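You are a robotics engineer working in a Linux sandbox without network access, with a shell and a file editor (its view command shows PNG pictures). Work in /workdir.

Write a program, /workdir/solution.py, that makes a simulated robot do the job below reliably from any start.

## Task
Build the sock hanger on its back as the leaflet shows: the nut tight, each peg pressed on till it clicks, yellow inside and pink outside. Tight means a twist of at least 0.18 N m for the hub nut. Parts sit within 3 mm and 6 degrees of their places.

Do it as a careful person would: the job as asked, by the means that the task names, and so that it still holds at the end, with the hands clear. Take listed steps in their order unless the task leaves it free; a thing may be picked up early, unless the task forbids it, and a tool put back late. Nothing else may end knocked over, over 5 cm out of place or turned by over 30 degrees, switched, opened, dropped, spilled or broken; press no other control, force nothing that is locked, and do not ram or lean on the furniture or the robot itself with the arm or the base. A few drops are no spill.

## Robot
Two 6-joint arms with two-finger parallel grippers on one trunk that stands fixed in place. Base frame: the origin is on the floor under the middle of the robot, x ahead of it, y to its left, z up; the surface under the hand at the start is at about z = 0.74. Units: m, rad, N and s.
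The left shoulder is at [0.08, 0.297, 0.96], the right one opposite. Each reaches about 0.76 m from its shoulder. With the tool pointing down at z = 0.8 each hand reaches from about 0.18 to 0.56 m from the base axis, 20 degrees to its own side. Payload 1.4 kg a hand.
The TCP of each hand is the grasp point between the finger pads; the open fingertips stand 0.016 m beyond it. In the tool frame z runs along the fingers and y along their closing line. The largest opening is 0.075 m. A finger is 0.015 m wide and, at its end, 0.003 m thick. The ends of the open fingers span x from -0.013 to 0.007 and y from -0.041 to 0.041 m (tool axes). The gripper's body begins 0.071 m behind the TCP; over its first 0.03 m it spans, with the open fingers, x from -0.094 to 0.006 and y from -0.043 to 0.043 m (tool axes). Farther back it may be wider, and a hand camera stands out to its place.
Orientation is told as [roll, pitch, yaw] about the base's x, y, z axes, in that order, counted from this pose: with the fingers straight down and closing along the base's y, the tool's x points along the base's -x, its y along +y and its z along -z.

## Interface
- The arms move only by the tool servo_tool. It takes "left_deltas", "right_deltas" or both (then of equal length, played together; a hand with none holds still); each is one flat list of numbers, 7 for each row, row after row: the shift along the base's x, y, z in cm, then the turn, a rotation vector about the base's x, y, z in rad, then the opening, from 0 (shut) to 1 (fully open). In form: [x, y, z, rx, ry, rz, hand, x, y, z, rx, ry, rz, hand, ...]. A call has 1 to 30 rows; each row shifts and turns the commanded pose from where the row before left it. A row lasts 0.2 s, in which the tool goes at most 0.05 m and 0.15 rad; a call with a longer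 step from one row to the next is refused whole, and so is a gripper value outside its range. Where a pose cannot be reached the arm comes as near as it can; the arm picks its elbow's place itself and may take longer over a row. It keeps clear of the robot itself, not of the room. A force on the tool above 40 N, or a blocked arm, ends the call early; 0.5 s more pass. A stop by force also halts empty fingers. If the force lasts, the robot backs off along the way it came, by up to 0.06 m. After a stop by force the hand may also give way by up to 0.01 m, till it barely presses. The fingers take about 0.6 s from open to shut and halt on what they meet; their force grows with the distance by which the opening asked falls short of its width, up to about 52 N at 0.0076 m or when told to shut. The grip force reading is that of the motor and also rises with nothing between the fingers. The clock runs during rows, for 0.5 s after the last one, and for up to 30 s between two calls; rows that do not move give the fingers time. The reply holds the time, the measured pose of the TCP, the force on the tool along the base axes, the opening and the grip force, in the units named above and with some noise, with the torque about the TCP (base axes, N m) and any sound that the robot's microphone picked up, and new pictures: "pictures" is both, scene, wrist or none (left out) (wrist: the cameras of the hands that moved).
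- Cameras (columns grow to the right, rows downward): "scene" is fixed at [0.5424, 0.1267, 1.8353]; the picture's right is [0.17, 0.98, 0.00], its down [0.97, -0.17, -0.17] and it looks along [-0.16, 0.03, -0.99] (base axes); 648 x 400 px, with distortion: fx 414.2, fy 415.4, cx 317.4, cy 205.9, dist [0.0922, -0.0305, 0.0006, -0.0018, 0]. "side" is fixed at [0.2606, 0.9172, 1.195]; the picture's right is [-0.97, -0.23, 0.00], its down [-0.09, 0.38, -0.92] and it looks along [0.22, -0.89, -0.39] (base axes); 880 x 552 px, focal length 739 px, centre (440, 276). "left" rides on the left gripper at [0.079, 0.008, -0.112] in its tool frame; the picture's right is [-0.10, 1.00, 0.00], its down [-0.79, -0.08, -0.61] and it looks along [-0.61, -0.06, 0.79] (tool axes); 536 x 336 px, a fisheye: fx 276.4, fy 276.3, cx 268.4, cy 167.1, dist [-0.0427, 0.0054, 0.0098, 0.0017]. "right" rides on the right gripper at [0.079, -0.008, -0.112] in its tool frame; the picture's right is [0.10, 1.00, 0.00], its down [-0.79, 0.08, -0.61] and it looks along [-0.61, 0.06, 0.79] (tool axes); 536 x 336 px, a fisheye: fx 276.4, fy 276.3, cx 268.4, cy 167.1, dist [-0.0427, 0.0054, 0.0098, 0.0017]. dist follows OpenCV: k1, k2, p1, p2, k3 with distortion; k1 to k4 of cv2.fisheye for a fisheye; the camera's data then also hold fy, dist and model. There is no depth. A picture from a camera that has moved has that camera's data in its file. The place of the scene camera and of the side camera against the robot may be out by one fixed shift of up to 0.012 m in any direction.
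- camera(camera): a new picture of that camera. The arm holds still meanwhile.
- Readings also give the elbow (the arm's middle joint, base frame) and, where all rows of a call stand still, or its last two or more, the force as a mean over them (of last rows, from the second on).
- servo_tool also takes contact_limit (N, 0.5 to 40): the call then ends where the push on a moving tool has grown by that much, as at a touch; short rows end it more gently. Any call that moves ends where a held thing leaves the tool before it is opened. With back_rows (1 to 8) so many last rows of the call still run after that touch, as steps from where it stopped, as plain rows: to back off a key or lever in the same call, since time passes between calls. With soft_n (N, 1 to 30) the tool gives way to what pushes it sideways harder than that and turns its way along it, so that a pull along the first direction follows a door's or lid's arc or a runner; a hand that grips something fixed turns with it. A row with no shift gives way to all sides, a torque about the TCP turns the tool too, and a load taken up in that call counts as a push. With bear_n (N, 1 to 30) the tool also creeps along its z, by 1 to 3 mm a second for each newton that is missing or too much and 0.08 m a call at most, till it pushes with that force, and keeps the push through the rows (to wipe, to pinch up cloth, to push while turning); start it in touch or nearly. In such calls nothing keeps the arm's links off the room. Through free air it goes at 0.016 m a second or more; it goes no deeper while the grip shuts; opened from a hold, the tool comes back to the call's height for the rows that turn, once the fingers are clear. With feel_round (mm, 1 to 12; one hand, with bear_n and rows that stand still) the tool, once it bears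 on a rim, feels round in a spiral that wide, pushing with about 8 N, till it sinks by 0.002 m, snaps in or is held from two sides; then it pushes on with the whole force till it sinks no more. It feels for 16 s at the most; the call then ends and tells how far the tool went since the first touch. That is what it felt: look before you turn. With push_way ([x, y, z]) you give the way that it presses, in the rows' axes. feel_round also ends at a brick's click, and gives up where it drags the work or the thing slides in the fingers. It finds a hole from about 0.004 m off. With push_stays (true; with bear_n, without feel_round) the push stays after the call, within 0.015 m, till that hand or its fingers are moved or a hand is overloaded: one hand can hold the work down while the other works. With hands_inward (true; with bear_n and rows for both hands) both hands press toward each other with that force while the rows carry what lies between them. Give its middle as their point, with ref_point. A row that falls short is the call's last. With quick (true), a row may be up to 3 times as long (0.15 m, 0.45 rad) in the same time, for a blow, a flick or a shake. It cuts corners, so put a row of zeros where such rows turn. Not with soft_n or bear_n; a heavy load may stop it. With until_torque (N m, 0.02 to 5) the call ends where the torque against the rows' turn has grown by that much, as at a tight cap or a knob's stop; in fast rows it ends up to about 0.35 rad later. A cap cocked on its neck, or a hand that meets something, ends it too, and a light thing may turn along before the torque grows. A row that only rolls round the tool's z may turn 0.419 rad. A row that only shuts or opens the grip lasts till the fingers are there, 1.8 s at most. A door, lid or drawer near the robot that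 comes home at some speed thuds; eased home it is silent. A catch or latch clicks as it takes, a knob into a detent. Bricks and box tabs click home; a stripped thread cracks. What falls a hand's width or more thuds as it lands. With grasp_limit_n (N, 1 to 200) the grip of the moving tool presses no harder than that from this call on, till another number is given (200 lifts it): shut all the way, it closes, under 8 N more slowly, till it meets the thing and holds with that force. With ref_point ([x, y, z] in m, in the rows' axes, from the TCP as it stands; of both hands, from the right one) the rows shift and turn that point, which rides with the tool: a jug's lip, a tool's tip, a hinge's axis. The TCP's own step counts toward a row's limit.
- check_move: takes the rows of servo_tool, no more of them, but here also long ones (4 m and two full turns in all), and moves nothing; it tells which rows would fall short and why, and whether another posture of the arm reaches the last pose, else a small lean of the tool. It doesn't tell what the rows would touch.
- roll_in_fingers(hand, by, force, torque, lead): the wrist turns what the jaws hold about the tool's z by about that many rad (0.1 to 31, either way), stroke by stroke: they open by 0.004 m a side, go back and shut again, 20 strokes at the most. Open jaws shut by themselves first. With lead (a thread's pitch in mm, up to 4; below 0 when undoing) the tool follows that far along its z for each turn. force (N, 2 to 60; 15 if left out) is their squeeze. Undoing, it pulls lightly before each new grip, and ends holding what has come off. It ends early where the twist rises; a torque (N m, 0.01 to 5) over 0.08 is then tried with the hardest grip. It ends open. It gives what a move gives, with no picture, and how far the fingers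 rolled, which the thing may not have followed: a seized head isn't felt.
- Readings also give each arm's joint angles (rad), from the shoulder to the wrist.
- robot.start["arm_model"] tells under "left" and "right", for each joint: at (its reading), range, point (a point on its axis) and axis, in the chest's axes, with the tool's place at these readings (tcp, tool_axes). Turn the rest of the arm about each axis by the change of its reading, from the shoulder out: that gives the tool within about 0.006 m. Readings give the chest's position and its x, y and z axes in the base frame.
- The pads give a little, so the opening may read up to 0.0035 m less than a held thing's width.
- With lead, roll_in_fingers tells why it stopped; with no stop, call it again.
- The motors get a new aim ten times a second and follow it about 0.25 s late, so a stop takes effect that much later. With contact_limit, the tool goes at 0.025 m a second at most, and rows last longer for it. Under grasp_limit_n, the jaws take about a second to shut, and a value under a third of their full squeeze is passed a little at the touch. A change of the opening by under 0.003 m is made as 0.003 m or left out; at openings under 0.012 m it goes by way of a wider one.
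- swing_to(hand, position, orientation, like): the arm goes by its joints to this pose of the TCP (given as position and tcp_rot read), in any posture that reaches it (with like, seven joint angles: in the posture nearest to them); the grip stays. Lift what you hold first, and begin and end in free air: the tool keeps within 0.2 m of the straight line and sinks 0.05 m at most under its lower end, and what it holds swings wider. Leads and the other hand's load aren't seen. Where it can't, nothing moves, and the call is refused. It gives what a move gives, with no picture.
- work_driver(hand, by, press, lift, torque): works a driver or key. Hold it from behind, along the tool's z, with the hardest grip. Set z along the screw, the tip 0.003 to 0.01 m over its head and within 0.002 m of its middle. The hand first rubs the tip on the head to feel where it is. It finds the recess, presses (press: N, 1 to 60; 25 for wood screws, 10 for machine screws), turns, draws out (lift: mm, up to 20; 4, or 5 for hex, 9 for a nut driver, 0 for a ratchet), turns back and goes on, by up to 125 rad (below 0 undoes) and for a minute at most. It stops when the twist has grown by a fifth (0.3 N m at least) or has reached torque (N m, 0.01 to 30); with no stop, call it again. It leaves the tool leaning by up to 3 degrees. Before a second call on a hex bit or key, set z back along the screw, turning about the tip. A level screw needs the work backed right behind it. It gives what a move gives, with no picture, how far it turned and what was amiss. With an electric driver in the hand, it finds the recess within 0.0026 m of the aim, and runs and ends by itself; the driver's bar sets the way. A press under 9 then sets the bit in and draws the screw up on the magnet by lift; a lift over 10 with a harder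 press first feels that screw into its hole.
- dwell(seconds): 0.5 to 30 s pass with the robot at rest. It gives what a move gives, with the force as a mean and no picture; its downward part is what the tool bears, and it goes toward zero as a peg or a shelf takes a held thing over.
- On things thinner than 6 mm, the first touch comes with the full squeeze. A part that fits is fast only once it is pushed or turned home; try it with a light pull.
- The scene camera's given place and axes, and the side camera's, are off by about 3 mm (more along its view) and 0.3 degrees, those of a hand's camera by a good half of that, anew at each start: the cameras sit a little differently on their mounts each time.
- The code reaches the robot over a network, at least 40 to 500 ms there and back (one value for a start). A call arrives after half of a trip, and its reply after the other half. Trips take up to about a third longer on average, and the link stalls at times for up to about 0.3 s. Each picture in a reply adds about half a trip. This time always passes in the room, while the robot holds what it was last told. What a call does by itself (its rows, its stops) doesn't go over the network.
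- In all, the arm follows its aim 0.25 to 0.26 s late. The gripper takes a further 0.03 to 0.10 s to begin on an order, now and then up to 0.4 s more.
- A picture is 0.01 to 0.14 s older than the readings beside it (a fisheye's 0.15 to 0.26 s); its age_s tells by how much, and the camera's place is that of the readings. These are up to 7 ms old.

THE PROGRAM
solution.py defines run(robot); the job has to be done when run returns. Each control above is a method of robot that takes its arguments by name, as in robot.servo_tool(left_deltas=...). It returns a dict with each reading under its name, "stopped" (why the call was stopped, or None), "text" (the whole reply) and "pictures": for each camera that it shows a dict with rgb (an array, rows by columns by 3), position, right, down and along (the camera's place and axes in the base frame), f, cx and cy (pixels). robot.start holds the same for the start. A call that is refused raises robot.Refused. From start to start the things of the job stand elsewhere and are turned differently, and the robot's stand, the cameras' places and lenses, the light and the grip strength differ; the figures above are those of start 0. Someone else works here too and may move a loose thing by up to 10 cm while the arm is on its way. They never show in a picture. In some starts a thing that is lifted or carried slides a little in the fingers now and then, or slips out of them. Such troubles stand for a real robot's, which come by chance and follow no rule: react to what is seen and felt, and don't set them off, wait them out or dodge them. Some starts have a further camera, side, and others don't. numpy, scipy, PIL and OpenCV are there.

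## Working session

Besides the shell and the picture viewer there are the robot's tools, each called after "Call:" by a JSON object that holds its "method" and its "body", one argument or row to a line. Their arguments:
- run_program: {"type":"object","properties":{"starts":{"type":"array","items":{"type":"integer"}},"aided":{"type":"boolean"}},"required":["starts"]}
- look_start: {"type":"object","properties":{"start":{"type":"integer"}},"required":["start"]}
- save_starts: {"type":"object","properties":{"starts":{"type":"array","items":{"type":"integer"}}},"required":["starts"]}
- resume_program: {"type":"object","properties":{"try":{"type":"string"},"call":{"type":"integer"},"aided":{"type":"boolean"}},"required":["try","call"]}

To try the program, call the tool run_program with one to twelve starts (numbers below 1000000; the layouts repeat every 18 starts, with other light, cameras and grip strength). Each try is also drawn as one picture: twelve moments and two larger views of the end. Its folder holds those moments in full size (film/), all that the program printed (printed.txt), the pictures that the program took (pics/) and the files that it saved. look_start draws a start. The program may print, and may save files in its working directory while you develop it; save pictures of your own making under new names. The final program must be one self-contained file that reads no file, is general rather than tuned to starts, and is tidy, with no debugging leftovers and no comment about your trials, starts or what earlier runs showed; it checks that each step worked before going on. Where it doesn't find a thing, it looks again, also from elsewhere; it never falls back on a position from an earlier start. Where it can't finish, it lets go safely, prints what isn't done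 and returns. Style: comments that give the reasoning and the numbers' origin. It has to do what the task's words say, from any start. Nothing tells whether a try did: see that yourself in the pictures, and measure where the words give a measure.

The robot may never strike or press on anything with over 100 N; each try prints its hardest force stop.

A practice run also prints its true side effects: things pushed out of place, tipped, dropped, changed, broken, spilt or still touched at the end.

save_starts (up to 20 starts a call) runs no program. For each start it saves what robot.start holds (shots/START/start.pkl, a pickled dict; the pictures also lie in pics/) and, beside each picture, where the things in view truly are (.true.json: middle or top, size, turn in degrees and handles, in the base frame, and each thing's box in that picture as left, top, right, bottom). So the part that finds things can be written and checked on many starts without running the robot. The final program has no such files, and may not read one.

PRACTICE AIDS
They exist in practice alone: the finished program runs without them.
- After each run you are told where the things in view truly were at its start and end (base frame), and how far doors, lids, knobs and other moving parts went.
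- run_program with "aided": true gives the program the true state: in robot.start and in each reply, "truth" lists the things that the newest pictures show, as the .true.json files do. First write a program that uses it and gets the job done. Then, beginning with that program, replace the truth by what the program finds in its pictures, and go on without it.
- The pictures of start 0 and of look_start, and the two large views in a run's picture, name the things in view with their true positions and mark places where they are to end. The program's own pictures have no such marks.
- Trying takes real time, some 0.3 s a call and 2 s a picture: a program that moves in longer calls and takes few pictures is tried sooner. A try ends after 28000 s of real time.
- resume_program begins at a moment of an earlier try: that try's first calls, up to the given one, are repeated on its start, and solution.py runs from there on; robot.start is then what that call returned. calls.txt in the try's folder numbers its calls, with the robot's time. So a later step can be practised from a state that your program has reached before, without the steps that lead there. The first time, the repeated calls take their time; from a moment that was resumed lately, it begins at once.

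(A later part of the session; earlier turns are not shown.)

```bash
cd /workdir; cat src/d_state.py
```

```text
# ---------------------------------------------------------------------- what is known, and how well

class Mishap(Exception):
    """A step went otherwise than planned; whoever catches it looks afresh and tries again."""


class Filter:
    """One Kalman filter over the errors of all poses. Each owner keeps its own best guess."""

    def __init__(self):
        self.P, self.owners = np.zeros((0, 0)), []

    def enrol(self, owner, covariance):
        self.P = block_diag(self.P, covariance)
        self.owners.append(owner)
        return slice(len(self.P) - len(covariance), len(self.P))

    def covariance(self, G):
        return G @ self.P @ G.T

    def correct(self, G, information, pull):
        """Takes in a measurement of G times the errors, given in information form."""
        PG = self.P @ G.T
        gain = PG @ np.linalg.inv(np.eye(len(G)) + information @ G @ PG)
        self.P = self.P - gain @ information @ PG.T
        self.P = (self.P + self.P.T) / 2
        step = gain @ pull
        for owner in self.owners:
            owner.absorb(step[owner.slot])

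    def replace(self, slot, G, noise=0):
        """The errors in that slot become G times the present errors, plus fresh noise."""
        A = np.eye(len(self.P))
        A[slot] = G
        self.P = A @ self.P @ A.T
        self.P[slot, slot] += noise


class Part:
    """A part, with its pose T in the frame of its carrier: a hand, another part or the room."""

    def __init__(self, state, kind, colour):
        self.state, self.kind, self.colour, self.solid = state, kind, colour, SOLIDS[kind]
        self.sort, self.T, self.carrier = (kind, colour), None, None
        self.seat = None   # its place on the carrier, once it is mounted
        self.clearest = 0  # how good the best view of it was, since it last moved
        self.spoilt = defaultdict(float)  # for each hand, extra costs of grips that have failed
        self.slot = state.enrol(self, np.zeros((6, 6)))

    def __str__(self):
        return f'{self.colour} {self.kind}'

    def frame(self):
        return self.carrier.where() if self.carrier else np.eye(4)

    def where(self):
        if self.T is None:
            raise Mishap(f'the {self} is no longer where it was')
        return self.frame() @ self.T

    def middle(self):
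        return carry(self.where(), self.solid.middle)

    def jacobian(self, at):
        """How the part's twist at a point follows from the filter's errors."""
        G = self.carrier.jacobian(at) if self.carrier else np.zeros((6, len(self.state.P)))
        G[:, self.slot] += lever(self.middle(), at) @ twist_axes(self.frame()[:3, :3])
        return G

    def absorb(self, step):
        if self.T is not None:
            self.T = twisted(self.T, step, carry(self.T, self.solid.middle))

    def put(self, T, covariance, carrier=None):
        """Starts afresh from this pose."""
        self.T, self.carrier = T, carrier
        self.state.replace(self.slot, 0, covariance)

    def give_to(self, carrier):
        """From now on the part moves with this carrier."""
        T, at = self.where(), self.middle()
        G = self.jacobian(at) - (carrier.jacobian(at) if carrier else 0)
        self.carrier = carrier
        self.T = inverse(self.frame()) @ T
        self.state.replace(self.slot, twist_axes(self.frame()[:3, :3].T) @ G)

    def loosen(self, covariance, about=None):
        """The part may have moved on its carrier; the covariance is in the carrier's axes."""
        L = np.eye(6) if about is None else lever(about, carry(self.T, self.solid.middle))
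        self.state.P[self.slot, self.slot] += L @ covariance @ L.T

    def tie(self, T, covariance, about):
        """Takes in that the part must lie about so on its carrier."""
        G = np.zeros((6, len(self.state.P)))
        G[:, self.slot] = lever(carry(self.T, self.solid.middle), about)
        information = np.linalg.inv(covariance)
        self.state.correct(G, information, information @ twist_between(self.T, T, about))


class Hand:
    """An arm: its readings, their errors as far as they are known, and its moves."""
    # The errors, in this order: the joints' zeros, the arm's stand, what these two leave
    # unexplained in the present posture, and the camera's seat on the gripper.
    JOINTS, STAND, LOCAL, SEAT = (slice(k, k + 6) for k in range(0, 24, 6))
    LOCAL_ERROR = spread(0.8, 0.2)
    FULL_OPENING = 0.075
    CAMERA = np.array([0.079, 0, -0.112])  # its place in the tool's frame

    def __init__(self, robot, name, state):
        self.robot, self.name, self.state = robot, name, state
        self.side = 1 if name == 'left' else -1
        self.linkage = Linkage(robot.start['arm_model'][name], robot.start['chest position'])
        self.errors = np.zeros(24)
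        self.slot = state.enrol(self, block_diag(
            np.eye(6) * (2 * DEG) ** 2, spread(12, 0.5), self.LOCAL_ERROR, spread(1.8, 0.2)))
        self.q, self.opening = None, self.FULL_OPENING
        self.read(robot.start)
        # It waits at the side, out of the other arm's way and the scene camera's view. Its home,
        # high over the near edge of the table, is a way round anything on the table.
        self.parked = pose([0.26, 0.58 * self.side, 1.0], rot(0.95 * self.side * Z) @ DOWN)
        self.home = self.solve(pose([0.3, 0.28 * self.side, 1.0], DOWN))[0]

    def read(self, reply):
        q = np.array(reply[self.name + '_joint angles'])[Linkage.USED]
        if self.q is not None:  # the local error is forgotten over about half a radian
            kept = np.exp(-np.linalg.norm(q - self.q) / 0.5)
            local = np.arange(len(self.state.P))[self.slot][self.LOCAL]
            slot = slice(local[0], local[-1] + 1)
            self.errors[self.LOCAL] *= kept
            self.state.replace(slot, kept * np.eye(len(self.state.P))[slot],
                               (1 - kept ** 2) * self.LOCAL_ERROR)
        R = Rotation.from_euler('xyz', reply[self.name + '_tcp_rot']).as_matrix() @ DOWN
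        self.q, self.reading = q, pose(reply[self.name + '_position'], R)
        self.width = reply[self.name + '_width']
        self.force = np.array(reply.get(self.name + '_mean force',
                                        reply[self.name + '_wrist_force']))
        self._update()

    def absorb(self, step):
        self.errors += step
        self._update()

    def _update(self):
        self.stand = twisted(np.eye(4), self.errors[self.STAND], self.linkage.base)
        T, self.axes, self.points = self.linkage.forward(self.q + self.errors[self.JOINTS], True)
        T = self.stand @ T @ inverse(self.linkage.forward(self.q)) @ self.reading
        self.T = twisted(T, self.errors[self.LOCAL], T[:3, 3])

    def where(self):
        return self.T

    def camera(self, view):
        seat = twisted(np.eye(4), self.errors[self.SEAT], np.zeros(3))
        return self.T @ inverse(self.reading) @ view.given @ seat

    def jacobian(self, at, view=None):
        """How the twist of the tool, or of the view's camera, follows from the filter's errors."""
        G = np.zeros((6, len(self.state.P)))
        own = G[:, self.slot]
        own[:, self.JOINTS] = np.c_[np.cross(self.axes, at - np.array(self.points)), self.axes].T
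        own[:, self.STAND] = lever(self.linkage.base, at)
        own[:, self.LOCAL] = lever(self.T[:3, 3], at)
        if view:
            own[:, self.SEAT] = lever(view.T[:3, 3], at) @ twist_axes(view.T[:3, :3])
        return G

    def solve(self, T):
        """The joint readings that truly put the tool at these poses, and the room they leave."""
        return self.linkage.solve(inverse(self.stand) @ T, self.errors[self.JOINTS])

    def tool_at(self, q):
        return self.stand @ self.linkage.forward(q + self.errors[self.JOINTS])

    def reading_for(self, T):
        T = twisted(T, -self.errors[self.LOCAL], T[:3, 3])
        q = self.solve(T)[0]
        return T @ inverse(self.tool_at(q)) @ self.linkage.forward(q)

    def play(self, steps, rest=0, **options):
        """Sends rows of (shift, turn) and then that many still ones."""
        steps = np.vstack([np.reshape(steps, (-1, 6)), np.zeros((rest, 6))])
        rows = np.c_[steps[:, :3] * 100, steps[:, 3:],
                     np.full(len(steps), self.opening / self.FULL_OPENING)]
        for chunk in np.array_split(rows, -(-len(rows) // 30)):
            reply = self.robot.servo_tool(**{self.name + '_deltas': chunk.ravel().tolist()},
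                                          **options)
            self.read(reply)
            if reply['stopped']:
                break
        return reply

    def steps_to(self, T, pace):
        """Equal rows for the straight way to a true pose, at most that many m in each."""
        twist = twist_between(self.reading, self.reading_for(T), self.reading[:3, 3])
        rows = int(max(np.linalg.norm(twist[:3]) / pace, np.linalg.norm(twist[3:]) / 0.1)) + 1
        return np.tile(twist / rows, (rows, 1))

    def steps_round(self, point, angle):
        """Rows that swing the tool about the true upright through a point, as far as it can go."""
        start = self.tool_at(self.q)
        point = carry(start @ inverse(self.T), point)
        turns = turn(Z, np.linspace(0, angle, int(abs(angle) / 0.135) + 2))
        q, room = self.solve(pose(point) @ turns @ pose(-point) @ start)
        T = self.linkage.forward(q[np.minimum.accumulate(room) > 0.01])
        return np.array([twist_between(a, b, a[:3, 3]) for a, b in zip(T, T[1:])])

    def steps_along(self, *paths):
        """Rows along closely sampled paths of the joints, within the limits for one row."""
        steps, last = [], self.linkage.forward(self.q)
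        for path in paths:
            for k, T in enumerate(self.linkage.forward(path)):
                twist = twist_between(last, T, last[:3, 3])
                share = max(np.linalg.norm(twist[:3]) / 0.03, np.linalg.norm(twist[3:]) / 0.11)
                if share > (1 if k < len(path) - 1 else 0.1):
                    rows = int(share / 1.3) + 1
                    steps += [twist / rows] * rows
                    last = T
        return np.array(steps)
```

```bash
cd /workdir; cat src/e_world.py
```

```text
# ------------------------------------------------------------------- finding and following parts

KIT = {('hub', 'teal'): 1, ('arm', 'white'): 4, ('hook', 'teal'): 1, ('disc', 'white'): 1,
       ('nut', 'red'): 1, ('peg', 'yellow'): 4, ('peg', 'pink'): 4}

# The ways in which a part can lie, the right way up first, each with the headings that look
# different. A peg tapers by 5 degrees, which is how it lies on a narrow side.
ALL_ROUND = np.arange(0, 360, 10) * DEG
UPRIGHT, OVER = np.eye(4), turn(X, np.pi)
RESTS = dict(
    hub=[(UPRIGHT, ALL_ROUND)],
    arm=[(turn(X, a * DEG), ALL_ROUND) for a in (0, 90, -90)],
    hook=[(UPRIGHT, ALL_ROUND), (OVER, ALL_ROUND)],
    disc=[(UPRIGHT, [0]), (OVER, [0])],
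    nut=[(UPRIGHT, [0]), (OVER, [0]), (turn(X, 90 * DEG), ALL_ROUND[::2])],
    peg=[(UPRIGHT, ALL_ROUND[:18:2]), (turn(Y, 95 * DEG), ALL_ROUND),
         (turn(Y, 90 * DEG) @ turn(Z, 90 * DEG), ALL_ROUND)])

# What the gripper hides from its own camera, with a margin for the camera's seat.
FINGERS = {side: Solid(finger_pieces(side, 0, 1.5), spacing=50) for side in (1, -1)}
PALM = Solid([block(-94, 10, 66, -100, -60)], spacing=50)
# A held peg's top is in the gripper's shade, whose edge is easily taken for the peg's.
SHADE = Solid([block(-8.3, 8.3, 6.4, 42, 68)], spacing=50)


def top_points(kind, count=40):
    """Some points on a part that show from above even in the finished hanger."""
    skin = SOLIDS[kind].skin(3)
    radius = np.linalg.norm(skin[:, :2], axis=1)
    hidden = SOLIDS[kind].holds(skin + 1.5 * MM * Z) | ~SOLIDS[kind].holds(skin - MM * Z)
    skin = skin[~hidden & (radius > dict(hub=38, arm=20, hook=20, disc=15).get(kind, -1) * MM)]
    return skin[np.random.default_rng(0).permutation(len(skin))[:count]]


TOPS = {kind: top_points(kind, 4 if kind in ('peg', 'nut') else 40) for kind, _ in KIT}


def tilt(T):
    return np.arccos(np.clip(T[..., 2, 2], -1, 1))


def distance_to(mask):
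    return cv2.distanceTransform(np.uint8(~mask), cv2.DIST_L2, 5)


def difference(solid, A, B):
    """How far the solid's shape at one pose stands off that at the other."""
    a, b = carry(A, solid.corners), carry(B, solid.points)
    return np.linalg.norm(a[:, None] - b, axis=2).min(1).max()


class World:
    """The mat, the parts and the hands, kept up to date from the pictures."""
    MAT_ERROR = spread(2, 0.4)  # the cloth's edge is soft
    FARTHEST = 0.42             # from farther away a 6 mm hole is less than 4 pixels wide

    def __init__(self, robot):
        self.robot, self.state = robot, Filter()
        self.hands = [Hand(robot, name, self.state) for name in ('left', 'right')]
        self.mat = Part(self.state, 'mat', 'blue')
        # One spare of each sort, so that a false sighting in the first survey doesn't keep a real
        # part from being entered. The hub can't be mistaken.
        self.parts = [Part(self.state, *sort) for sort, count in KIT.items()
                      for _ in range(count + (sort[0] != 'hub'))]
        self.hub, self.last_seen, self.surveyed = self.parts[0], {}, False
        self.bare = np.zeros(GRID.shape[:2], bool)  # where a picture has shown table or mat

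    def known(self):
        return [part for part in self.parts if part.T is not None]

    def hanger(self):
        """The hub and all that is on it."""
        return [part for part in self.known()
                if part is self.hub or isinstance(part.carrier, Part)]

    def jolt(self, shift, angle):
        """The hanger may have slid and turned on the mat, and its arms swung in their slots."""
        self.hub.loosen(spread([shift, shift, 0], [0, 0, angle]))
        for part in self.hanger():
            if part.kind in ('arm', 'hook'):
                part.loosen(spread(0, [0, 0, min(angle, 2.5)]), part.T[:3, 3])

    def missing(self):
        """The sorts of which too few are known."""
        known = [part.sort for part in self.known()]
        return [sort for sort, count in KIT.items() if known.count(sort) < count]

    def forget(self, part):
        """It isn't where it was thought to be."""
        self.last_seen[part.sort] = part.middle()
        part.T = part.carrier = part.seat = None

    def off_mat(self, points):
        """How far the points lie outside the mat's edge; below zero on it."""
        return (np.abs(carry(inverse(self.mat.T), points)[..., :2]) - MAT_HALF).max(-1)

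    def ground(self, points):
        return np.where(self.off_mat(points) < 0, MAT_TOP, TABLE_TOP)

    def set_down(self, solid, T):
        """The pose moved up or down till it stands on the mat or the table."""
        corners = carry(T, solid.corners)
        return raised(T, (self.ground(corners) - corners[..., 2]).max(-1))

    def may_lean(self, part, T):
        """Whether it reaches onto the mat with its middle too far out to be sure to lie flat."""
        return (self.off_mat(carry(T, part.solid.corners)).min() < 4 * MM
                and self.off_mat(carry(T, part.solid.middle)) > -8 * MM)

    def doubt(self, part, T, shift, angle):
        """Covariance of a part at rest."""
        if self.may_lean(part, T):
            lean = min(12, 0.35 / part.solid.radius)  # the 7 mm step tips small parts most
            return spread([shift, shift, 3], [lean, lean, angle])
        if part.kind == 'peg' and tilt(T) < 0.5:  # it has some play on its holder pin
            return spread([shift, shift, 0.1], [0.5, 0.5, 2 * angle])
        return spread([shift, shift, 0.1], [0.1, 0.1, angle])

    def lay(self, part, shift, angle):
        """Enters a loose part as having come to rest about where it is."""
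        T = part.T
        if not self.may_lean(part, T):
            rest = max((rest for rest, _ in RESTS[part.kind]), key=lambda rest: T[2, :3] @ rest[2, :3])
            level = rot(rotvec((T @ inverse(rest))[:3, :3]) * Z)
            T = pose(part.middle(), level) @ rest @ pose(-part.solid.middle)
        part.put(self.set_down(part.solid, T), self.doubt(part, T, shift, angle))

    def find_mat(self, view):
        """Takes the largest blue patch for the mat."""
        _, labels, stats, _ = cv2.connectedComponentsWithStats(
            np.uint8(view.colours['blue'] > 0.5))
        if len(stats) < 2:
            return False
        pixels = np.argwhere(labels == 1 + stats[1:, cv2.CC_STAT_AREA].argmax())[:, ::-1]
        centre, size, angle = cv2.minAreaRect(np.float32(view.at_height(pixels, MAT_TOP)[:, :2]))
        missing = np.abs(2 * MAT_HALF - np.sort(size)) / 2 / MM  # part of it may be out of view
        if missing.max() > 100:
            return False
        angle = wrap(2 * (angle + 90 * (size[0] > size[1])) * DEG) / 2
        self.mat.put(pose([*centre, MAT_TOP]) @ turn(Z, angle),
                     spread([*(missing + 4), 0], [0, 0, 0.5]))
        return True

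    def note_bare_ground(self, view):
        pixels = view.project(GRID)
        bare = view.shows(pixels) & (look_up(view.colours['ground'], pixels) > 0.7)
        # The leaflet's drawings have specks of the same colours.
        self.bare |= cv2.morphologyEx(np.uint8(bare), cv2.MORPH_OPEN, np.ones((9, 9))) > 0

    def on_table(self):
        """The cells with some bare ground near them."""
        return cv2.blur(np.float32(self.bare), (31, 31)) > 0.6

    def see(self, view, hand):
        """Takes in a picture from a hand's camera. Returns each known part's fit to it."""
        view.T = hand.camera(view)
        self._align(view, hand)
        self._regain(view, hand)
        fits = self._follow(view, hand)
        self._discover(view, hand, fits)
        self.note_bare_ground(view)
        return fits

    @staticmethod
    def _gripper(hand):
        return [(solid, hand.T @ pose([0, side * hand.width / 2, 0]))
                for side, solid in FINGERS.items()] + [(PALM, hand.T)]

    def blockers(self, view, hand, T, part):
        """The solids that may hide some of a part at that pose."""
        found = self._gripper(hand)
        if part.kind == 'peg' and part.carrier is hand:
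            found.append((SHADE, T))
        sight = carry(T, part.solid.middle) - view.T[:3, 3]
        for other in self.known():
            aside = np.linalg.norm(np.cross(other.middle() - view.T[:3, 3], unit(sight)))
            if other is not part and aside < other.solid.radius + part.solid.radius:
                found.append((other.solid, other.where()))
        return found

    def _relative(self, view, hand, part):
        at = part.middle()
        return part.jacobian(at) - hand.jacobian(at, view)

    def _model_error(self, view, part):
        """No single picture is believed more closely than to half a pixel."""
        if part is self.mat:
            return self.MAT_ERROR
        blur, axes = 0.5 * view.distance(part.middle()) / view.f[0], twist_axes(part.where()[:3, :3])
        return axes @ np.diag(np.r_[blur, blur, blur, blur / part.solid.levers] ** 2) @ axes.T

    def _fit(self, view, hand, part):
        T, covariance = part.where(), self.state.covariance(self._relative(view, hand, part))
        return Fit(view, part.solid, part.colour, T, covariance + self._model_error(view, part),
                   self.blockers(view, hand, T, part))

    def _learn(self, view, hand, part, fit):
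        error = self._model_error(view, part) * max(1, 0.7 / max(fit.support, 0.1)) ** 4
        # Neighbouring edge points err alike, so only about every sixth tells something new.
        soften = np.linalg.inv(6 * np.eye(6) + fit.information @ error)
        self.state.correct(self._relative(view, hand, part),
                           soften @ fit.information, soften @ fit.pull)
        view.T = hand.camera(view)

    def _align(self, view, hand):
        """First sets the camera right on the mat's outline, which can't be mistaken."""
        before = self.state.P
        for _ in range(2):  # the second time from close by, where the model is linear
            self.state.P = before
            fit = self._fit(view, hand, self.mat)
            if fit.support > 0.3:
                self._learn(view, hand, self.mat, fit)

    def _regain(self, view, hand):
        """Finds the hanger by its colours if it has slid or turned too far for the edge fits."""
        parts, hub = self.hanger(), self.hub
        if len(parts) < 2 or view.distance(hub.middle()) > self.FARTHEST:
            return
        points = [carry(inverse(hub.T) @ part.where(), TOPS[part.kind]) for part in parts]
        hidden = np.zeros(view.size[::-1], np.uint8)
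        for solid, T in self._gripper(hand) + [(part.solid, part.where()) for part in self.known()
                                               if part.carrier is hand]:
            view.silhouette(solid, T, hidden)
        shown = view.shows(view.pixels) & (hidden == 0)
        maps = {colour: cv2.GaussianBlur(shown * (view.colours[colour] - view.colours['ground']),
                                         (0, 0), 2) for colour in {part.colour for part in parts}}

        def scores(T):
            return sum(look_up(maps[part.colour], view.project(carry(T, own))).sum(-1)
                       for part, own in zip(parts, points))

        count = sum(look_up(np.float32(shown), view.project(carry(hub.T, own))).sum() for own in points)
        if count < 40 or scores(hub.T) > 0.6 * count:
            return
        best = hub.T
        for trials in scattered(5, 800, 3) * np.reshape([25, 25, 10, 4, 1.5], (5, 1, 1)):  # mm and degrees
            T = best @ pose(trials * [MM, MM, 0]) @ turn(Z, trials[:, 2] * DEG)
            best = T[scores(T).argmax()]
        if scores(best) > max(scores(hub.T) + 0.2 * count, 0.5 * count):
            hub.T = best
            self.lay(hub, 0, 0)
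            self.jolt(2.5, 2.5)

    def _follow(self, view, hand):
        """Fits the known parts, the best seen first."""
        fits = {}

        def merit(part):
            shown = view.shows(view.project(carry(part.where(), TOPS[part.kind]))).mean()
            return shown ** 3 * min(part.solid.radius, 0.04) / view.distance(part.middle()) ** 2

        for part in sorted(self.known(), key=merit, reverse=True):
            distance = view.distance(part.middle())
            if distance > self.FARTHEST:
                continue
            fit = self._fit(view, hand, part)
            if part.carrier is hand:
                fit = self._allow_for_slide(view, hand, part, fit)
            loose = part.carrier is None and not any(other.carrier is part for other in self.parts)
            if loose and fit.seen > 0.7:
                # Look-alike poses are weighed anew when the view is better or the fit is poor.
                if fit.seen / distance > 1.1 * part.clearest or not fit.good:
                    fit = self._review(view, hand, part, fit)
            fits[part] = fit
            if fit.good:
                self._learn(view, hand, part, fit)
            elif fit.seen > 0.6 and fit.support < 0.25 and loose:
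                self.forget(part)
        return fits

    def _allow_for_slide(self, view, hand, part, fit):
        """Takes a held part to have slid between the pads if that fits the picture better."""
        before = self.state.P.copy()
        part.loosen(spread([4, 0.1, 4], [0.2, 6, 0.2]), np.zeros(3))
        slid = self._fit(view, hand, part)
        if slid.score > max(fit.score, 0) * 1.1 + 6:
            return slid
        self.state.P = before
        return fit

    def _review(self, view, hand, part, fit):
        blob = (view.silhouette(part.solid, fit.T) > 0) & (view.colours[part.colour] > 0.5)
        found = blob.sum() > 30 and self._identify(
            view, hand, [part], blob, self._explained(view, hand, part))
        if found and found[1].score > fit.score + 3:
            if difference(part.solid, found[1].T, fit.T) > 2.5 * MM:
                return self._adopt(view, hand, *found)
        if fit.good:
            part.clearest = fit.seen / view.distance(part.middle())
        return fit

    def _explained(self, view, hand, but=None):
        """The pixels that show the gripper, a known part or nothing."""
        mask = np.zeros(view.size[::-1], np.uint8)
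        for solid, T in self._gripper(hand):
            view.silhouette(solid, T, mask)
        for part in self.known():
            if part is not but:
                view.silhouette(part.solid, part.where(), mask)
        return (distance_to(mask > 0) < 2.5) | ~view.shows(view.pixels)

    def _discover(self, view, hand, fits):
        """Looks for the parts that are not known, blob by blob, the largest first."""
        def wanted():
            return {part.sort: part for part in self.parts[::-1] if part.T is None
                    and (part.sort in self.missing() or not self.surveyed)}.values()

        if not wanted():
            return
        distance = view.distance(view.at_height(view.pixels, MAT_TOP))
        near = (distance < self.FARTHEST) & (view.T[2, 3] - MAT_TOP > 0.5 * distance)
        scale = distance / view.f[0]
        while missing := wanted():
            hidden = self._explained(view, hand)
            # No part is wider than 9 cm; what covers more is the leaflet, the basket or the floor.
            bulky = distance_to((view.colours['ground'] > 0.5) | hidden) * scale > 0.055
            usable = near & ~hidden & (distance_to(bulky) * scale > 0.055)
            blobs = [(colour, blob) for colour in sorted({part.colour for part in missing})
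                     for blob in view.blobs(colour, usable) if (scale[blob] ** 2).sum() > 120e-6]
            for colour, blob in sorted(blobs, key=lambda entry: -entry[1].sum()):
                parts = [part for part in missing if part.colour == colour]
                found = self._identify(view, hand, parts, blob, hidden)
                if found:
                    fits[found[0]] = self._adopt(view, hand, *found)
                    self._learn(view, hand, found[0], fits[found[0]])
                    break
                near &= ~blob
            else:
                return

    def _shapes(self, part, spot):
        """The ways in which the part may lie there, about its middle."""
        shapes = [turn(Z, headings) @ rest for rest, headings in RESTS[part.kind]]
        if part.kind == 'nut' and abs(self.off_mat(spot)) < 0.02:  # it may lean on the mat's edge
            inside = carry(inverse(self.mat.T), spot)[:2]
            k = np.argmax(np.abs(inside) - MAT_HALF)
            edge = np.cross(Z, self.mat.T[:3, k] * np.sign(inside[k]))
            shapes.append(turn(edge, np.array([20, 40]) * DEG))
        return np.vstack(shapes) @ pose(-part.solid.middle)

    def _guesses(self, view, part, blob, hidden):
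        """Poses of a part on a blob of its colour, each with how well the outlines agree."""
        solid, centre = part.solid, np.argwhere(blob).mean(0)[::-1]
        spot = view.at_height(centre, MAT_TOP + 8 * MM)
        reach = int(1.3 * solid.radius / view.distance(spot) * view.f[0]) + 6
        x, y, w, h = cv2.boundingRect(np.uint8(blob))
        evidence = np.pad((2 * view.colours[part.colour] - 1) * ~hidden, reach)
        evidence = evidence[y:y + h + 2 * reach, x:x + w + 2 * reach]
        for shape in self._shapes(part, spot):
            z = carry(self.set_down(solid, pose(spot) @ shape), solid.middle)[2]
            inside = view.silhouette(solid, pose(view.at_height(centre, z)) @ shape,
                                     np.zeros((2 * reach + 1,) * 2, np.uint8), centre - reach)
            around = cv2.dilate(inside, np.ones((9, 9))) - cv2.dilate(inside, np.ones((3, 3)))
            template = np.float32(inside / inside.sum() - around / max(1, around.sum())) / 2
            _, best, _, shift = cv2.minMaxLoc(cv2.matchTemplate(evidence, template, cv2.TM_CCORR))
            T = pose(view.at_height(np.add(shift, (x, y)), z)) @ shape
            yield best, part, self.set_down(solid, T)

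    def _identify(self, view, hand, parts, blob, hidden):
        """Which of these parts the blob is, and how it lies: (part, fit) or None."""
        guesses = [guess for part in parts for guess in self._guesses(view, part, blob, hidden)]
        least = max(0.4, max(guess[0] for guess in guesses) - 0.12)
        found = []
        for score, part, T in guesses:
            if score > least:
                doubt = self.doubt(part, T, 3, 5) + spread(1, 0.4)
                if part.kind == 'arm':  # the template says little about where it is lengthwise
                    doubt[:3, :3] += np.outer(T[:3, 0], T[:3, 0]) * 0.012 ** 2
                fit = Fit(view, part.solid, part.colour, T, doubt, self.blockers(view, hand, T, part))
                if fit.support > 0.47 and fit.seen > 0.7:
                    # A part has mat or table round it; the basket's rim and the leaflet don't.
                    around = fit.edges.across(np.array([6.]), fit.edges.outline)
                    ground, unseen = (look_up(np.float32(image), around) > 0.4
                                      for image in (view.colours['ground'], hidden))
                    taken = hidden[view.silhouette(part.solid, fit.T) > 0].mean()
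                    if ground.mean() > 0.55 and (ground | unseen).mean() > 0.72 and taken < 0.4:
                        found.append((part, fit))
        return max(found, key=lambda entry: entry[1].score, default=None)

    def _adopt(self, view, hand, part, fit):
        part.T = fit.T
        self.lay(part, 4, 5)
        part.clearest = fit.seen / view.distance(part.middle())
        return self._fit(view, hand, part)
```

```bash
cd /workdir; cat src/f_plan.py src/g_skills.py
```

```text
# ---------------------------------------------------------------------------------- planning

HOVER = 0.05  # a part is taken and put from straight above, through this height
SKINS = {kind: SOLIDS[kind].skin(1.5) for kind, _ in KIT}
SPARSE_SKINS = {kind: SOLIDS[kind].skin(5) for kind, _ in KIT}

# The gripper's body, the wrist behind it, and the camera on its stalk.
BODY_POINTS = Solid([block(-94, 8, 45, -101, -66), cylinder(38, -200, -101, 12, -44),
                     block(0, 62, 15, -140, -105), block(62, 108, 28, -145, -100)]).skin(12)
FINGER_POINTS = Solid(finger_pieces(1, 0), spacing=4).points


def gripper_points(opening):
    finger = FINGER_POINTS + Y * opening / 2
    return np.vstack([finger, finger * [1, -1, 1], BODY_POINTS])


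class Grips:
    """The tool's poses, in a part's frame, that hold it well; each with its width and a cost."""
    LEANS = np.arange(-0.9, 0.91, 0.15)  # about the closing line, so the pads stay on the faces
    ROOM = 14 * MM                       # the fingers come down this much wider than the part

    def __init__(self, *families):
        rows = []
        for frame, x, z, headings, width, cost in families:
            for lean in self.LEANS:
                # The fingertip is 14 mm wide; its lower corner is to reach down to z.
                tip = pose([0, 0, (z + 7 * abs(np.sin(lean))) * MM], rot(lean * Y) @ DOWN)
                rows += [(frame @ pose(x * MM * X) @ T @ tip @ pose(-16 * MM * Z), width * MM, cost)
                         for T in turn(Z, np.array(headings) * DEG)]
        self.T, self.width, self.cost = map(np.array, zip(*rows))


# Bars are held near the hole, which then hardly moves if they turn in the fingers, and best with
# the hole toward the camera, which then looks steeply down on hole and pin.
ACROSS, ANY_WAY = (0, 180), range(0, 360, 20)
GRIPS = dict(
    hub=Grips((UPRIGHT, 0, 6, ANY_WAY, 16, 0)),
    arm=Grips(*[(UPRIGHT, x, 3, [way], 12.7, cost + way / 360) for way in ACROSS
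                for x, cost in ((34, 0), (50, 0.5), (90, 2))],
              *[(pose(BAR_TOP / 2 * MM * Z) @ turn(X, a * DEG), 64, -3.5, ACROSS, BAR_TOP, 0)
                for a in (90, -90)]),
    hook=Grips(*[(UPRIGHT, 29.5, 6, [way], 12.7, way / 360) for way in ACROSS]),
    disc=Grips((UPRIGHT, 0, 4.5, ANY_WAY, 29.4, 0)),
    nut=Grips((UPRIGHT, 0, 3, ANY_WAY, 25.6, 0)),
    peg=Grips((UPRIGHT, 0, 38, ACROSS, 10.8, 0), (UPRIGHT, 0, 38, (90, 270), 14.3, 0)))

# Where the fingers close round a bar to swing it on its pin: far out, on the hook at its side.
FAR_GRIPS = dict(arm=Grips((UPRIGHT, 112, 4, ACROSS, 12.7, 0)),
                 hook=Grips((pose(-24.9 * MM * Y), 66.2, 2.5, ACROSS, 11, 0)))

# The turns about its own upright axis that leave a part the same.
SPINS = {kind: turn(Z, np.arange(n) * 2 * np.pi / n)
         for kind, n in dict(hub=1, arm=1, hook=1, disc=18, nut=18, peg=2).items()}


def cells(points):
    k = np.rint((points[..., :2] - GRID[0, 0, :2]) / CELL).astype(int)
    return np.clip(k[..., 0], 0, GRID.shape[0] - 1), np.clip(k[..., 1], 0, GRID.shape[1] - 1)


def widened(heights, margin):
    size = 2 * int(margin / CELL) + 1
    return cv2.dilate(heights, cv2.getStructuringElement(cv2.MORPH_ELLIPSE, (size, size)))


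def reach_cost(hand, T, rise=HOVER):
    """Low where the arm has room in all joints, there and above, and the tool is about upright."""
    room = np.minimum(hand.solve(T)[1], hand.solve(raised(T, rise))[1])
    return np.where(room > 0.02, 0.1 / (np.abs(room) + 0.05) + 2 * (1 + T[..., 2, 2]), np.inf)


class Relief:
    """How high things stand, as the world is now: the ground, bulky things and the parts."""

    def __init__(self, world, but=None):
        self.world, self.but = world, but
        self.ground = np.float32(world.ground(GRID))
        parts = np.zeros_like(self.ground)
        for part in world.known():
            if part is not but and not isinstance(part.carrier, Hand):
                points = carry(part.where(), SKINS[part.kind])
                np.maximum.at(parts, cells(points), np.float32(points[:, 2]))
        # Beyond the mat's middle, what is neither bare nor small is the leaflet's easel, which
        # rises at 55 degrees, or the basket, whose rim is 8 cm up.
        covered = ~world.bare & (world.off_mat(GRID) > 0) & (GRID[..., 0] > world.mat.T[0, 3])
        covered &= distance_to(parts > 0) * CELL > 0.012
        depth = distance_to(distance_to(distance_to(~covered) * CELL > 0.04) * CELL > 0.04) * CELL
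        bulky = np.where(depth > 0, TABLE_TOP + np.clip(0.03 + 1.6 * depth, 0.08, 0.33), 0)
        # The beam that the arms stand on, with the 3 cm that the robot keeps off it by itself.
        beam = 0.865 * (GRID[..., 0] < 0.175) * (np.abs(GRID[..., 1]) < 0.47)
        self.things = np.float32(np.max([parts, bulky, beam], 0))
        self.tight, self.wide = (np.maximum(self.ground, widened(self.things, margin))
                                 for margin in (4 * MM, 14 * MM))

    def grip_costs(self, hand, grips, poses):
        """For each pose of a part and each grip, the cost of having the hand there."""
        T = poses[..., None, :, :] @ grips.T
        costs = reach_cost(hand, T)
        for width in np.unique(grips.width):
            some = np.isfinite(costs) & (grips.width == width)
            points = gripper_points(width + Grips.ROOM)
            costs[some] += np.concatenate([self._crowding(carry(chunk, points)) for chunk
                                           in np.array_split(T[some], 1 + some.sum() // 300)])
        return costs

    def _crowding(self, points):
        at, z = cells(points), points[..., 2]
        near = (z < np.where(self.wide[at] > MAT_TOP + MM, self.wide[at] + 0.008, 0)).any(-1)
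        return np.where((z < self.tight[at] - MM).any(-1), np.inf, 0.7 * near)

    def clear(self, T, points, margin):
        points = carry(T, points)
        return (points[..., 2] > self.wide[cells(points)] + margin).all(-1)

    def route(self, hand, T, points):
        """A path of the joints to a pose: straight up as far as need be, across, and down."""
        def line(a, b):
            return np.linspace(a, b, int(np.abs(b - a).max() / 0.012) + 2)

        for vias in ([], [hand.home]):
            for level in np.arange(0.78, 1.05, 0.02):
                up, down = (hand.solve(raised(end, np.linspace(0, max(0, level - end[2, 3]), 30)))[0]
                            for end in (hand.T, T))
                corners = [up[-1], *vias, down[-1]]
                across = np.vstack([line(a, b) for a, b in zip(corners, corners[1:])])
                if self.clear(hand.tool_at(across[::2]), points, 0.015).all():
                    return [up, across, down[::-1]]
        raise Mishap('there is no free way for the hand')

    def free_spots(self, kind, keep_off, count):
        """Places where a part can lie flat, on the mat or the table, with room for the fingers."""
        x, y, angle = np.random.default_rng(1).uniform(-1, 1, (3, 12000))
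        centres = self.world.mat.T[:3, 3] + np.c_[0.2 * x - 0.06, 0.4 * y, 0 * x]
        T = pose(centres) @ turn(Z, np.pi * angle) @ pose(-SOLIDS[kind].middle * [1, 1, 0])
        points = carry(T, SPARSE_SKINS[kind][::7])
        off = self.world.off_mat(points)
        taken = self.things > 0
        taken[cells(keep_off)] = True
        free = distance_to(taken | ~(self.world.bare | (np.abs(self.world.off_mat(GRID)) < 0.012))) * CELL
        level = (off.max(1) < -6 * MM) | (off.min(1) > 8 * MM)
        T = T[level & (free[cells(points)].min(1) > 0.02)][:count]
        return self.world.set_down(SOLIDS[kind], T)


class Plan:
    """The cheapest hand, grip and target for moving a part in one go."""

    def __init__(self, relief, part, targets, target_costs=0):
        self.part, self.cost, grips = part, np.inf, GRIPS[part.kind]
        for hand in relief.world.hands:
            pick = relief.grip_costs(hand, grips, part.where()) + grips.cost + part.spoilt[hand]
            if np.isfinite(pick).any() and len(targets):
                costs = pick + relief.grip_costs(hand, grips, targets)
                costs += np.reshape(target_costs, (-1, 1))
                if costs.min() < self.cost:
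                    self.index, self.number = np.unravel_index(costs.argmin(), costs.shape)
                    self.cost, self.hand, self.target = costs.min(), hand, targets[self.index]
                    self.grip, self.width = grips.T[self.number], grips.width[self.number]

    def spoil(self):
        """Makes this grip, and those within about 20 degrees of it, dearer from now on."""
        alike = np.linalg.norm(GRIPS[self.part.kind].T - self.grip, axis=(1, 2)) < 0.5
        self.part.spoilt[self.hand] += 0.7 * alike


# -------------------------------------------------------------------- looking, taking and putting

class Worker:
    """What the hands can do with any part."""
    CLOSE_LOOK = 0.21  # from here the longest part just fits in above the fingers

    def __init__(self, robot):
        self.robot, self.world = robot, World(robot)
        self.hands, self.active, self.plan = self.world.hands, None, None

    def held(self, hand):
        return next((part for part in self.world.known() if part.carrier is hand), None)

    def move(self, hand, steps, rest=0, **options):
        """Plays rows that should meet nothing unforeseen."""
        reply = hand.play(steps, rest, **options)
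        self.check_grip(hand)
        if reply['stopped']:
            raise Mishap(f'the {hand.name} arm was stopped: {reply["stopped"]}')
        return reply

    def check_grip(self, hand):
        part = self.held(hand)
        if part and hand.width < 7 * MM:  # the thinnest grip reads 10 mm
            self.world.forget(part)
            raise Mishap(f'the {part} slipped out')

    def settle(self, hand, T, within=2 * MM, at=np.zeros(3), pace=0.015, tries=5):
        """Goes straight to a pose, then corrects till that point of the tool is near enough.

        The joints stick and then jump by about 1 mm, so full corrections would overshoot.
        """
        for _ in range(tries):
            miss = carry(T, at) - carry(hand.T, at)
            if (np.linalg.norm(miss / within) < 1
                    and np.linalg.norm(rotvec(T[:3, :3] @ hand.T[:3, :3].T)) < DEG):
                return
            self.move(hand, hand.steps_to(T, pace) * (1 if np.linalg.norm(miss) > 2.5 * MM else 0.6))
        if np.linalg.norm((carry(T, at) - carry(hand.T, at)) / (within + 4 * MM)) > 1:
            raise Mishap(f'the {hand.name} arm falls short')

    def go(self, hand, T):
        """Goes through free air to a pose, with the other arm out of the way."""
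        if self.active not in (None, hand):
            self.park()
        self.active, part = hand, self.held(hand)
        points = gripper_points(max(hand.opening, hand.width))
        if part:
            points = np.vstack([points, carry(part.T, SPARSE_SKINS[part.kind])])
        self.move(hand, hand.steps_along(*Relief(self.world).route(hand, T, points)))

    def park(self):
        if self.active:
            self.go(self.active, self.active.parked)
        self.active = None

    def look(self, hand):
        reply = self.move(hand, [], rest=1, pictures='wrist')
        return self.world.see(View(reply['pictures'][hand.name]), hand)

    def look_at(self, spot, distance, hands=None, yaw=0):
        """Looks at a spot from about that far, if a free hand can get there."""
        # 17 degrees off the tool's axis is the middle of what the fingers leave of the picture.
        ahead = Hand.CAMERA + distance * (rot(-17 * DEG * Y) @ Z)
        yaws, leans = np.meshgrid(np.arange(-1.2, 1.21, 0.2), np.arange(-0.15, 0.7, 0.1))
        T = (pose(spot) @ turn(Z, yaws.ravel()) @ turn(-Y, leans.ravel()) @ pose(R=DOWN)
             @ pose(-ahead))
        relief, points = Relief(self.world), gripper_points(Hand.FULL_OPENING)
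        wish = np.where(relief.clear(T, points, 0.015), 0.5 * np.abs(yaws.ravel() - yaw), np.inf)
        options = [(reach_cost(hand, T, 0) + wish + 0.3 * (hand is not self.active), hand)
                   for hand in hands or self.hands if not self.held(hand)]
        costs, hand = min(options, key=lambda option: option[0].min())
        if np.isfinite(costs.min()):
            hand.opening = Hand.FULL_OPENING
            self.go(hand, T[costs.argmin()])
            return self.look(hand)
        return {}

    def survey(self):
        """Finds the mat from overhead, then lets each hand look over its half of it.

        Seeing the same things from several sides also shows each arm's errors.
        """
        for hand in self.hands:  # they start well above the table
            path = np.linspace(hand.q, hand.solve(hand.parked)[0], 150)
            self.move(hand, hand.steps_along(path))
        for _ in range(3):
            view = View(self.robot.camera(camera='scene')['pictures']['scene'])
            if self.world.find_mat(view):
                break
        else:
            raise Mishap('the mat is not to be seen')
        self.world.note_bare_ground(view)
        for hand in self.hands:
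            for x, y, yaw in ((-0.08, 0.3, 0.2), (0.1, 0.33, 0.3), (0.1, 0.1, -0.55), (-0.11, 0.1, 0)):
                self.look_at(self.world.mat.T[:3, 3] + [x, y * hand.side, 0], 0.31, [hand],
                             yaw * hand.side)
        self.world.surveyed = True

    def find_missing(self):
        """Looks all over the table, first where they were last seen, till all parts are known."""
        world = self.world
        for yaw in (0, 0.7, -0.7):
            spots = [world.mat.T[:3, 3] + [x, y, 0] for x in (-0.18, -0.06, 0.06, 0.18)
                     for y in np.arange(-0.4, 0.41, 0.16)]
            spots += [np.r_[spot[:2], MAT_TOP] for spot in world.last_seen.values()]
            while spots and world.missing():
                # Most promising is what has shown neither bare ground nor a known thing.
                strange = ~world.bare & (Relief(world).wide < MAT_TOP + MM) & world.on_table()
                promise = np.array([strange[np.linalg.norm(GRID - spot, axis=2) < 0.1].mean()
                                    for spot in spots])
                if world.missing()[0] in world.last_seen:
                    promise -= np.linalg.norm(spots - world.last_seen[world.missing()[0]], axis=1)
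                self.look_at(spots.pop(promise.argmax()), 0.27, yaw=yaw)
        if world.missing():
            raise Mishap('not to be found: ' + ', '.join(f'{c} {k}' for k, c in world.missing()))

    def inspect(self, part):
        """Makes sure from close by how a part lies."""
        for yaw in (0, 0.7):
            if part.T is not None and part.clearest < 0.8 / self.CLOSE_LOOK:
                self.look_at(part.middle(), self.CLOSE_LOOK, yaw=yaw)

    def shut_on(self, hand, part, width):
        hand.opening = 0
        self.move(hand, [], rest=1)
        if abs(hand.width + MM - width) > 3 * MM:  # the pads give by about 1 mm
            part.clearest = 0
            raise Mishap(f'the fingers shut to {hand.width / MM:.0f} mm on the {part}')

    def take(self, plan):
        """Picks a part up. Returns False, with nothing touched, if it turns out to lie otherwise."""
        self.plan, hand, part = plan, plan.hand, plan.part
        planned, hand.opening = part.where() @ plan.grip, Hand.FULL_OPENING
        self.go(hand, raised(planned, HOVER))
        part.loosen(self.world.doubt(part, part.T, 2, 2))  # so the close looks count the most
        for height in (0.018, 0):  # a look from each level, since the part may be moved meanwhile
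            fit = self.look(hand).get(part)
            if part.T is None:
                return False
            T = part.where() @ plan.grip
            change = twist_between(planned, T, planned[:3, 3])
            if np.linalg.norm(change[:3]) > 0.012 or np.linalg.norm(change[3:]) > 15 * DEG:
                return False
            if height and not fit.good:
                part.clearest = 0
                raise Mishap(f'the {part} is not clearly seen')
            hand.opening = plan.width + Grips.ROOM
            self.settle(hand, raised(T, height), 1.2 * MM)
        self.shut_on(hand, part, plan.width)
        # The fingers centre the part and turn its faces to theirs; the rest stays as it was seen.
        part.give_to(hand)
        part.loosen(spread([0.5, 2, 0.5], [2, 1, 3]), np.zeros(3))
        part.tie(inverse(plan.grip), spread([10, 0.4, 10], [1, 20, 1]), np.zeros(3))
        self.settle(hand, raised(hand.T, 0.025), 6 * MM, pace=0.01)
        return True

    def look_at_load(self, part):
        """Looks at a held part, which may have slid in the fingers, and at what is below it."""
        fits = self.look(part.carrier)
        if not fits[part].good:
            raise Mishap(f'the {part} is not clearly seen in the fingers')
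        return fits

    def let_go(self, hand, height=0.04):
        """Opens just wide enough to clear the part, and draws up."""
        hand.opening = min(hand.width + 12 * MM, Hand.FULL_OPENING)
        hand.play([], rest=2)
        self.settle(hand, raised(hand.T, height), 0.008)

    def press(self, hand, force, rest=10, **options):
        """Pushes straight down. The robot may end such a call by itself, which is no mishap."""
        reply = hand.play([], rest, bear_n=force, push_way=[0, 0, -1], **options)
        self.check_grip(hand)
        return reply

    def look_back(self, hand):
        """Looks at what the hand has just left, with the fingers out of the picture's middle."""
        hand.opening = Hand.FULL_OPENING
        self.move(hand, [], rest=1)
        return self.look(hand)

    def put_down(self, part, target):
        """Lays a held part on the mat or the table."""
        hand = part.carrier
        self.go(hand, raised(target, HOVER) @ inverse(part.T))
        self.look(hand)
        self.settle(hand, raised(target, 6 * MM) @ inverse(part.T), 1.5 * MM)
        self.press(hand, 3, 6)
        part.give_to(None)
        self.world.lay(part, 2, 3)
        self.let_go(hand)
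        self.look_back(hand)
```

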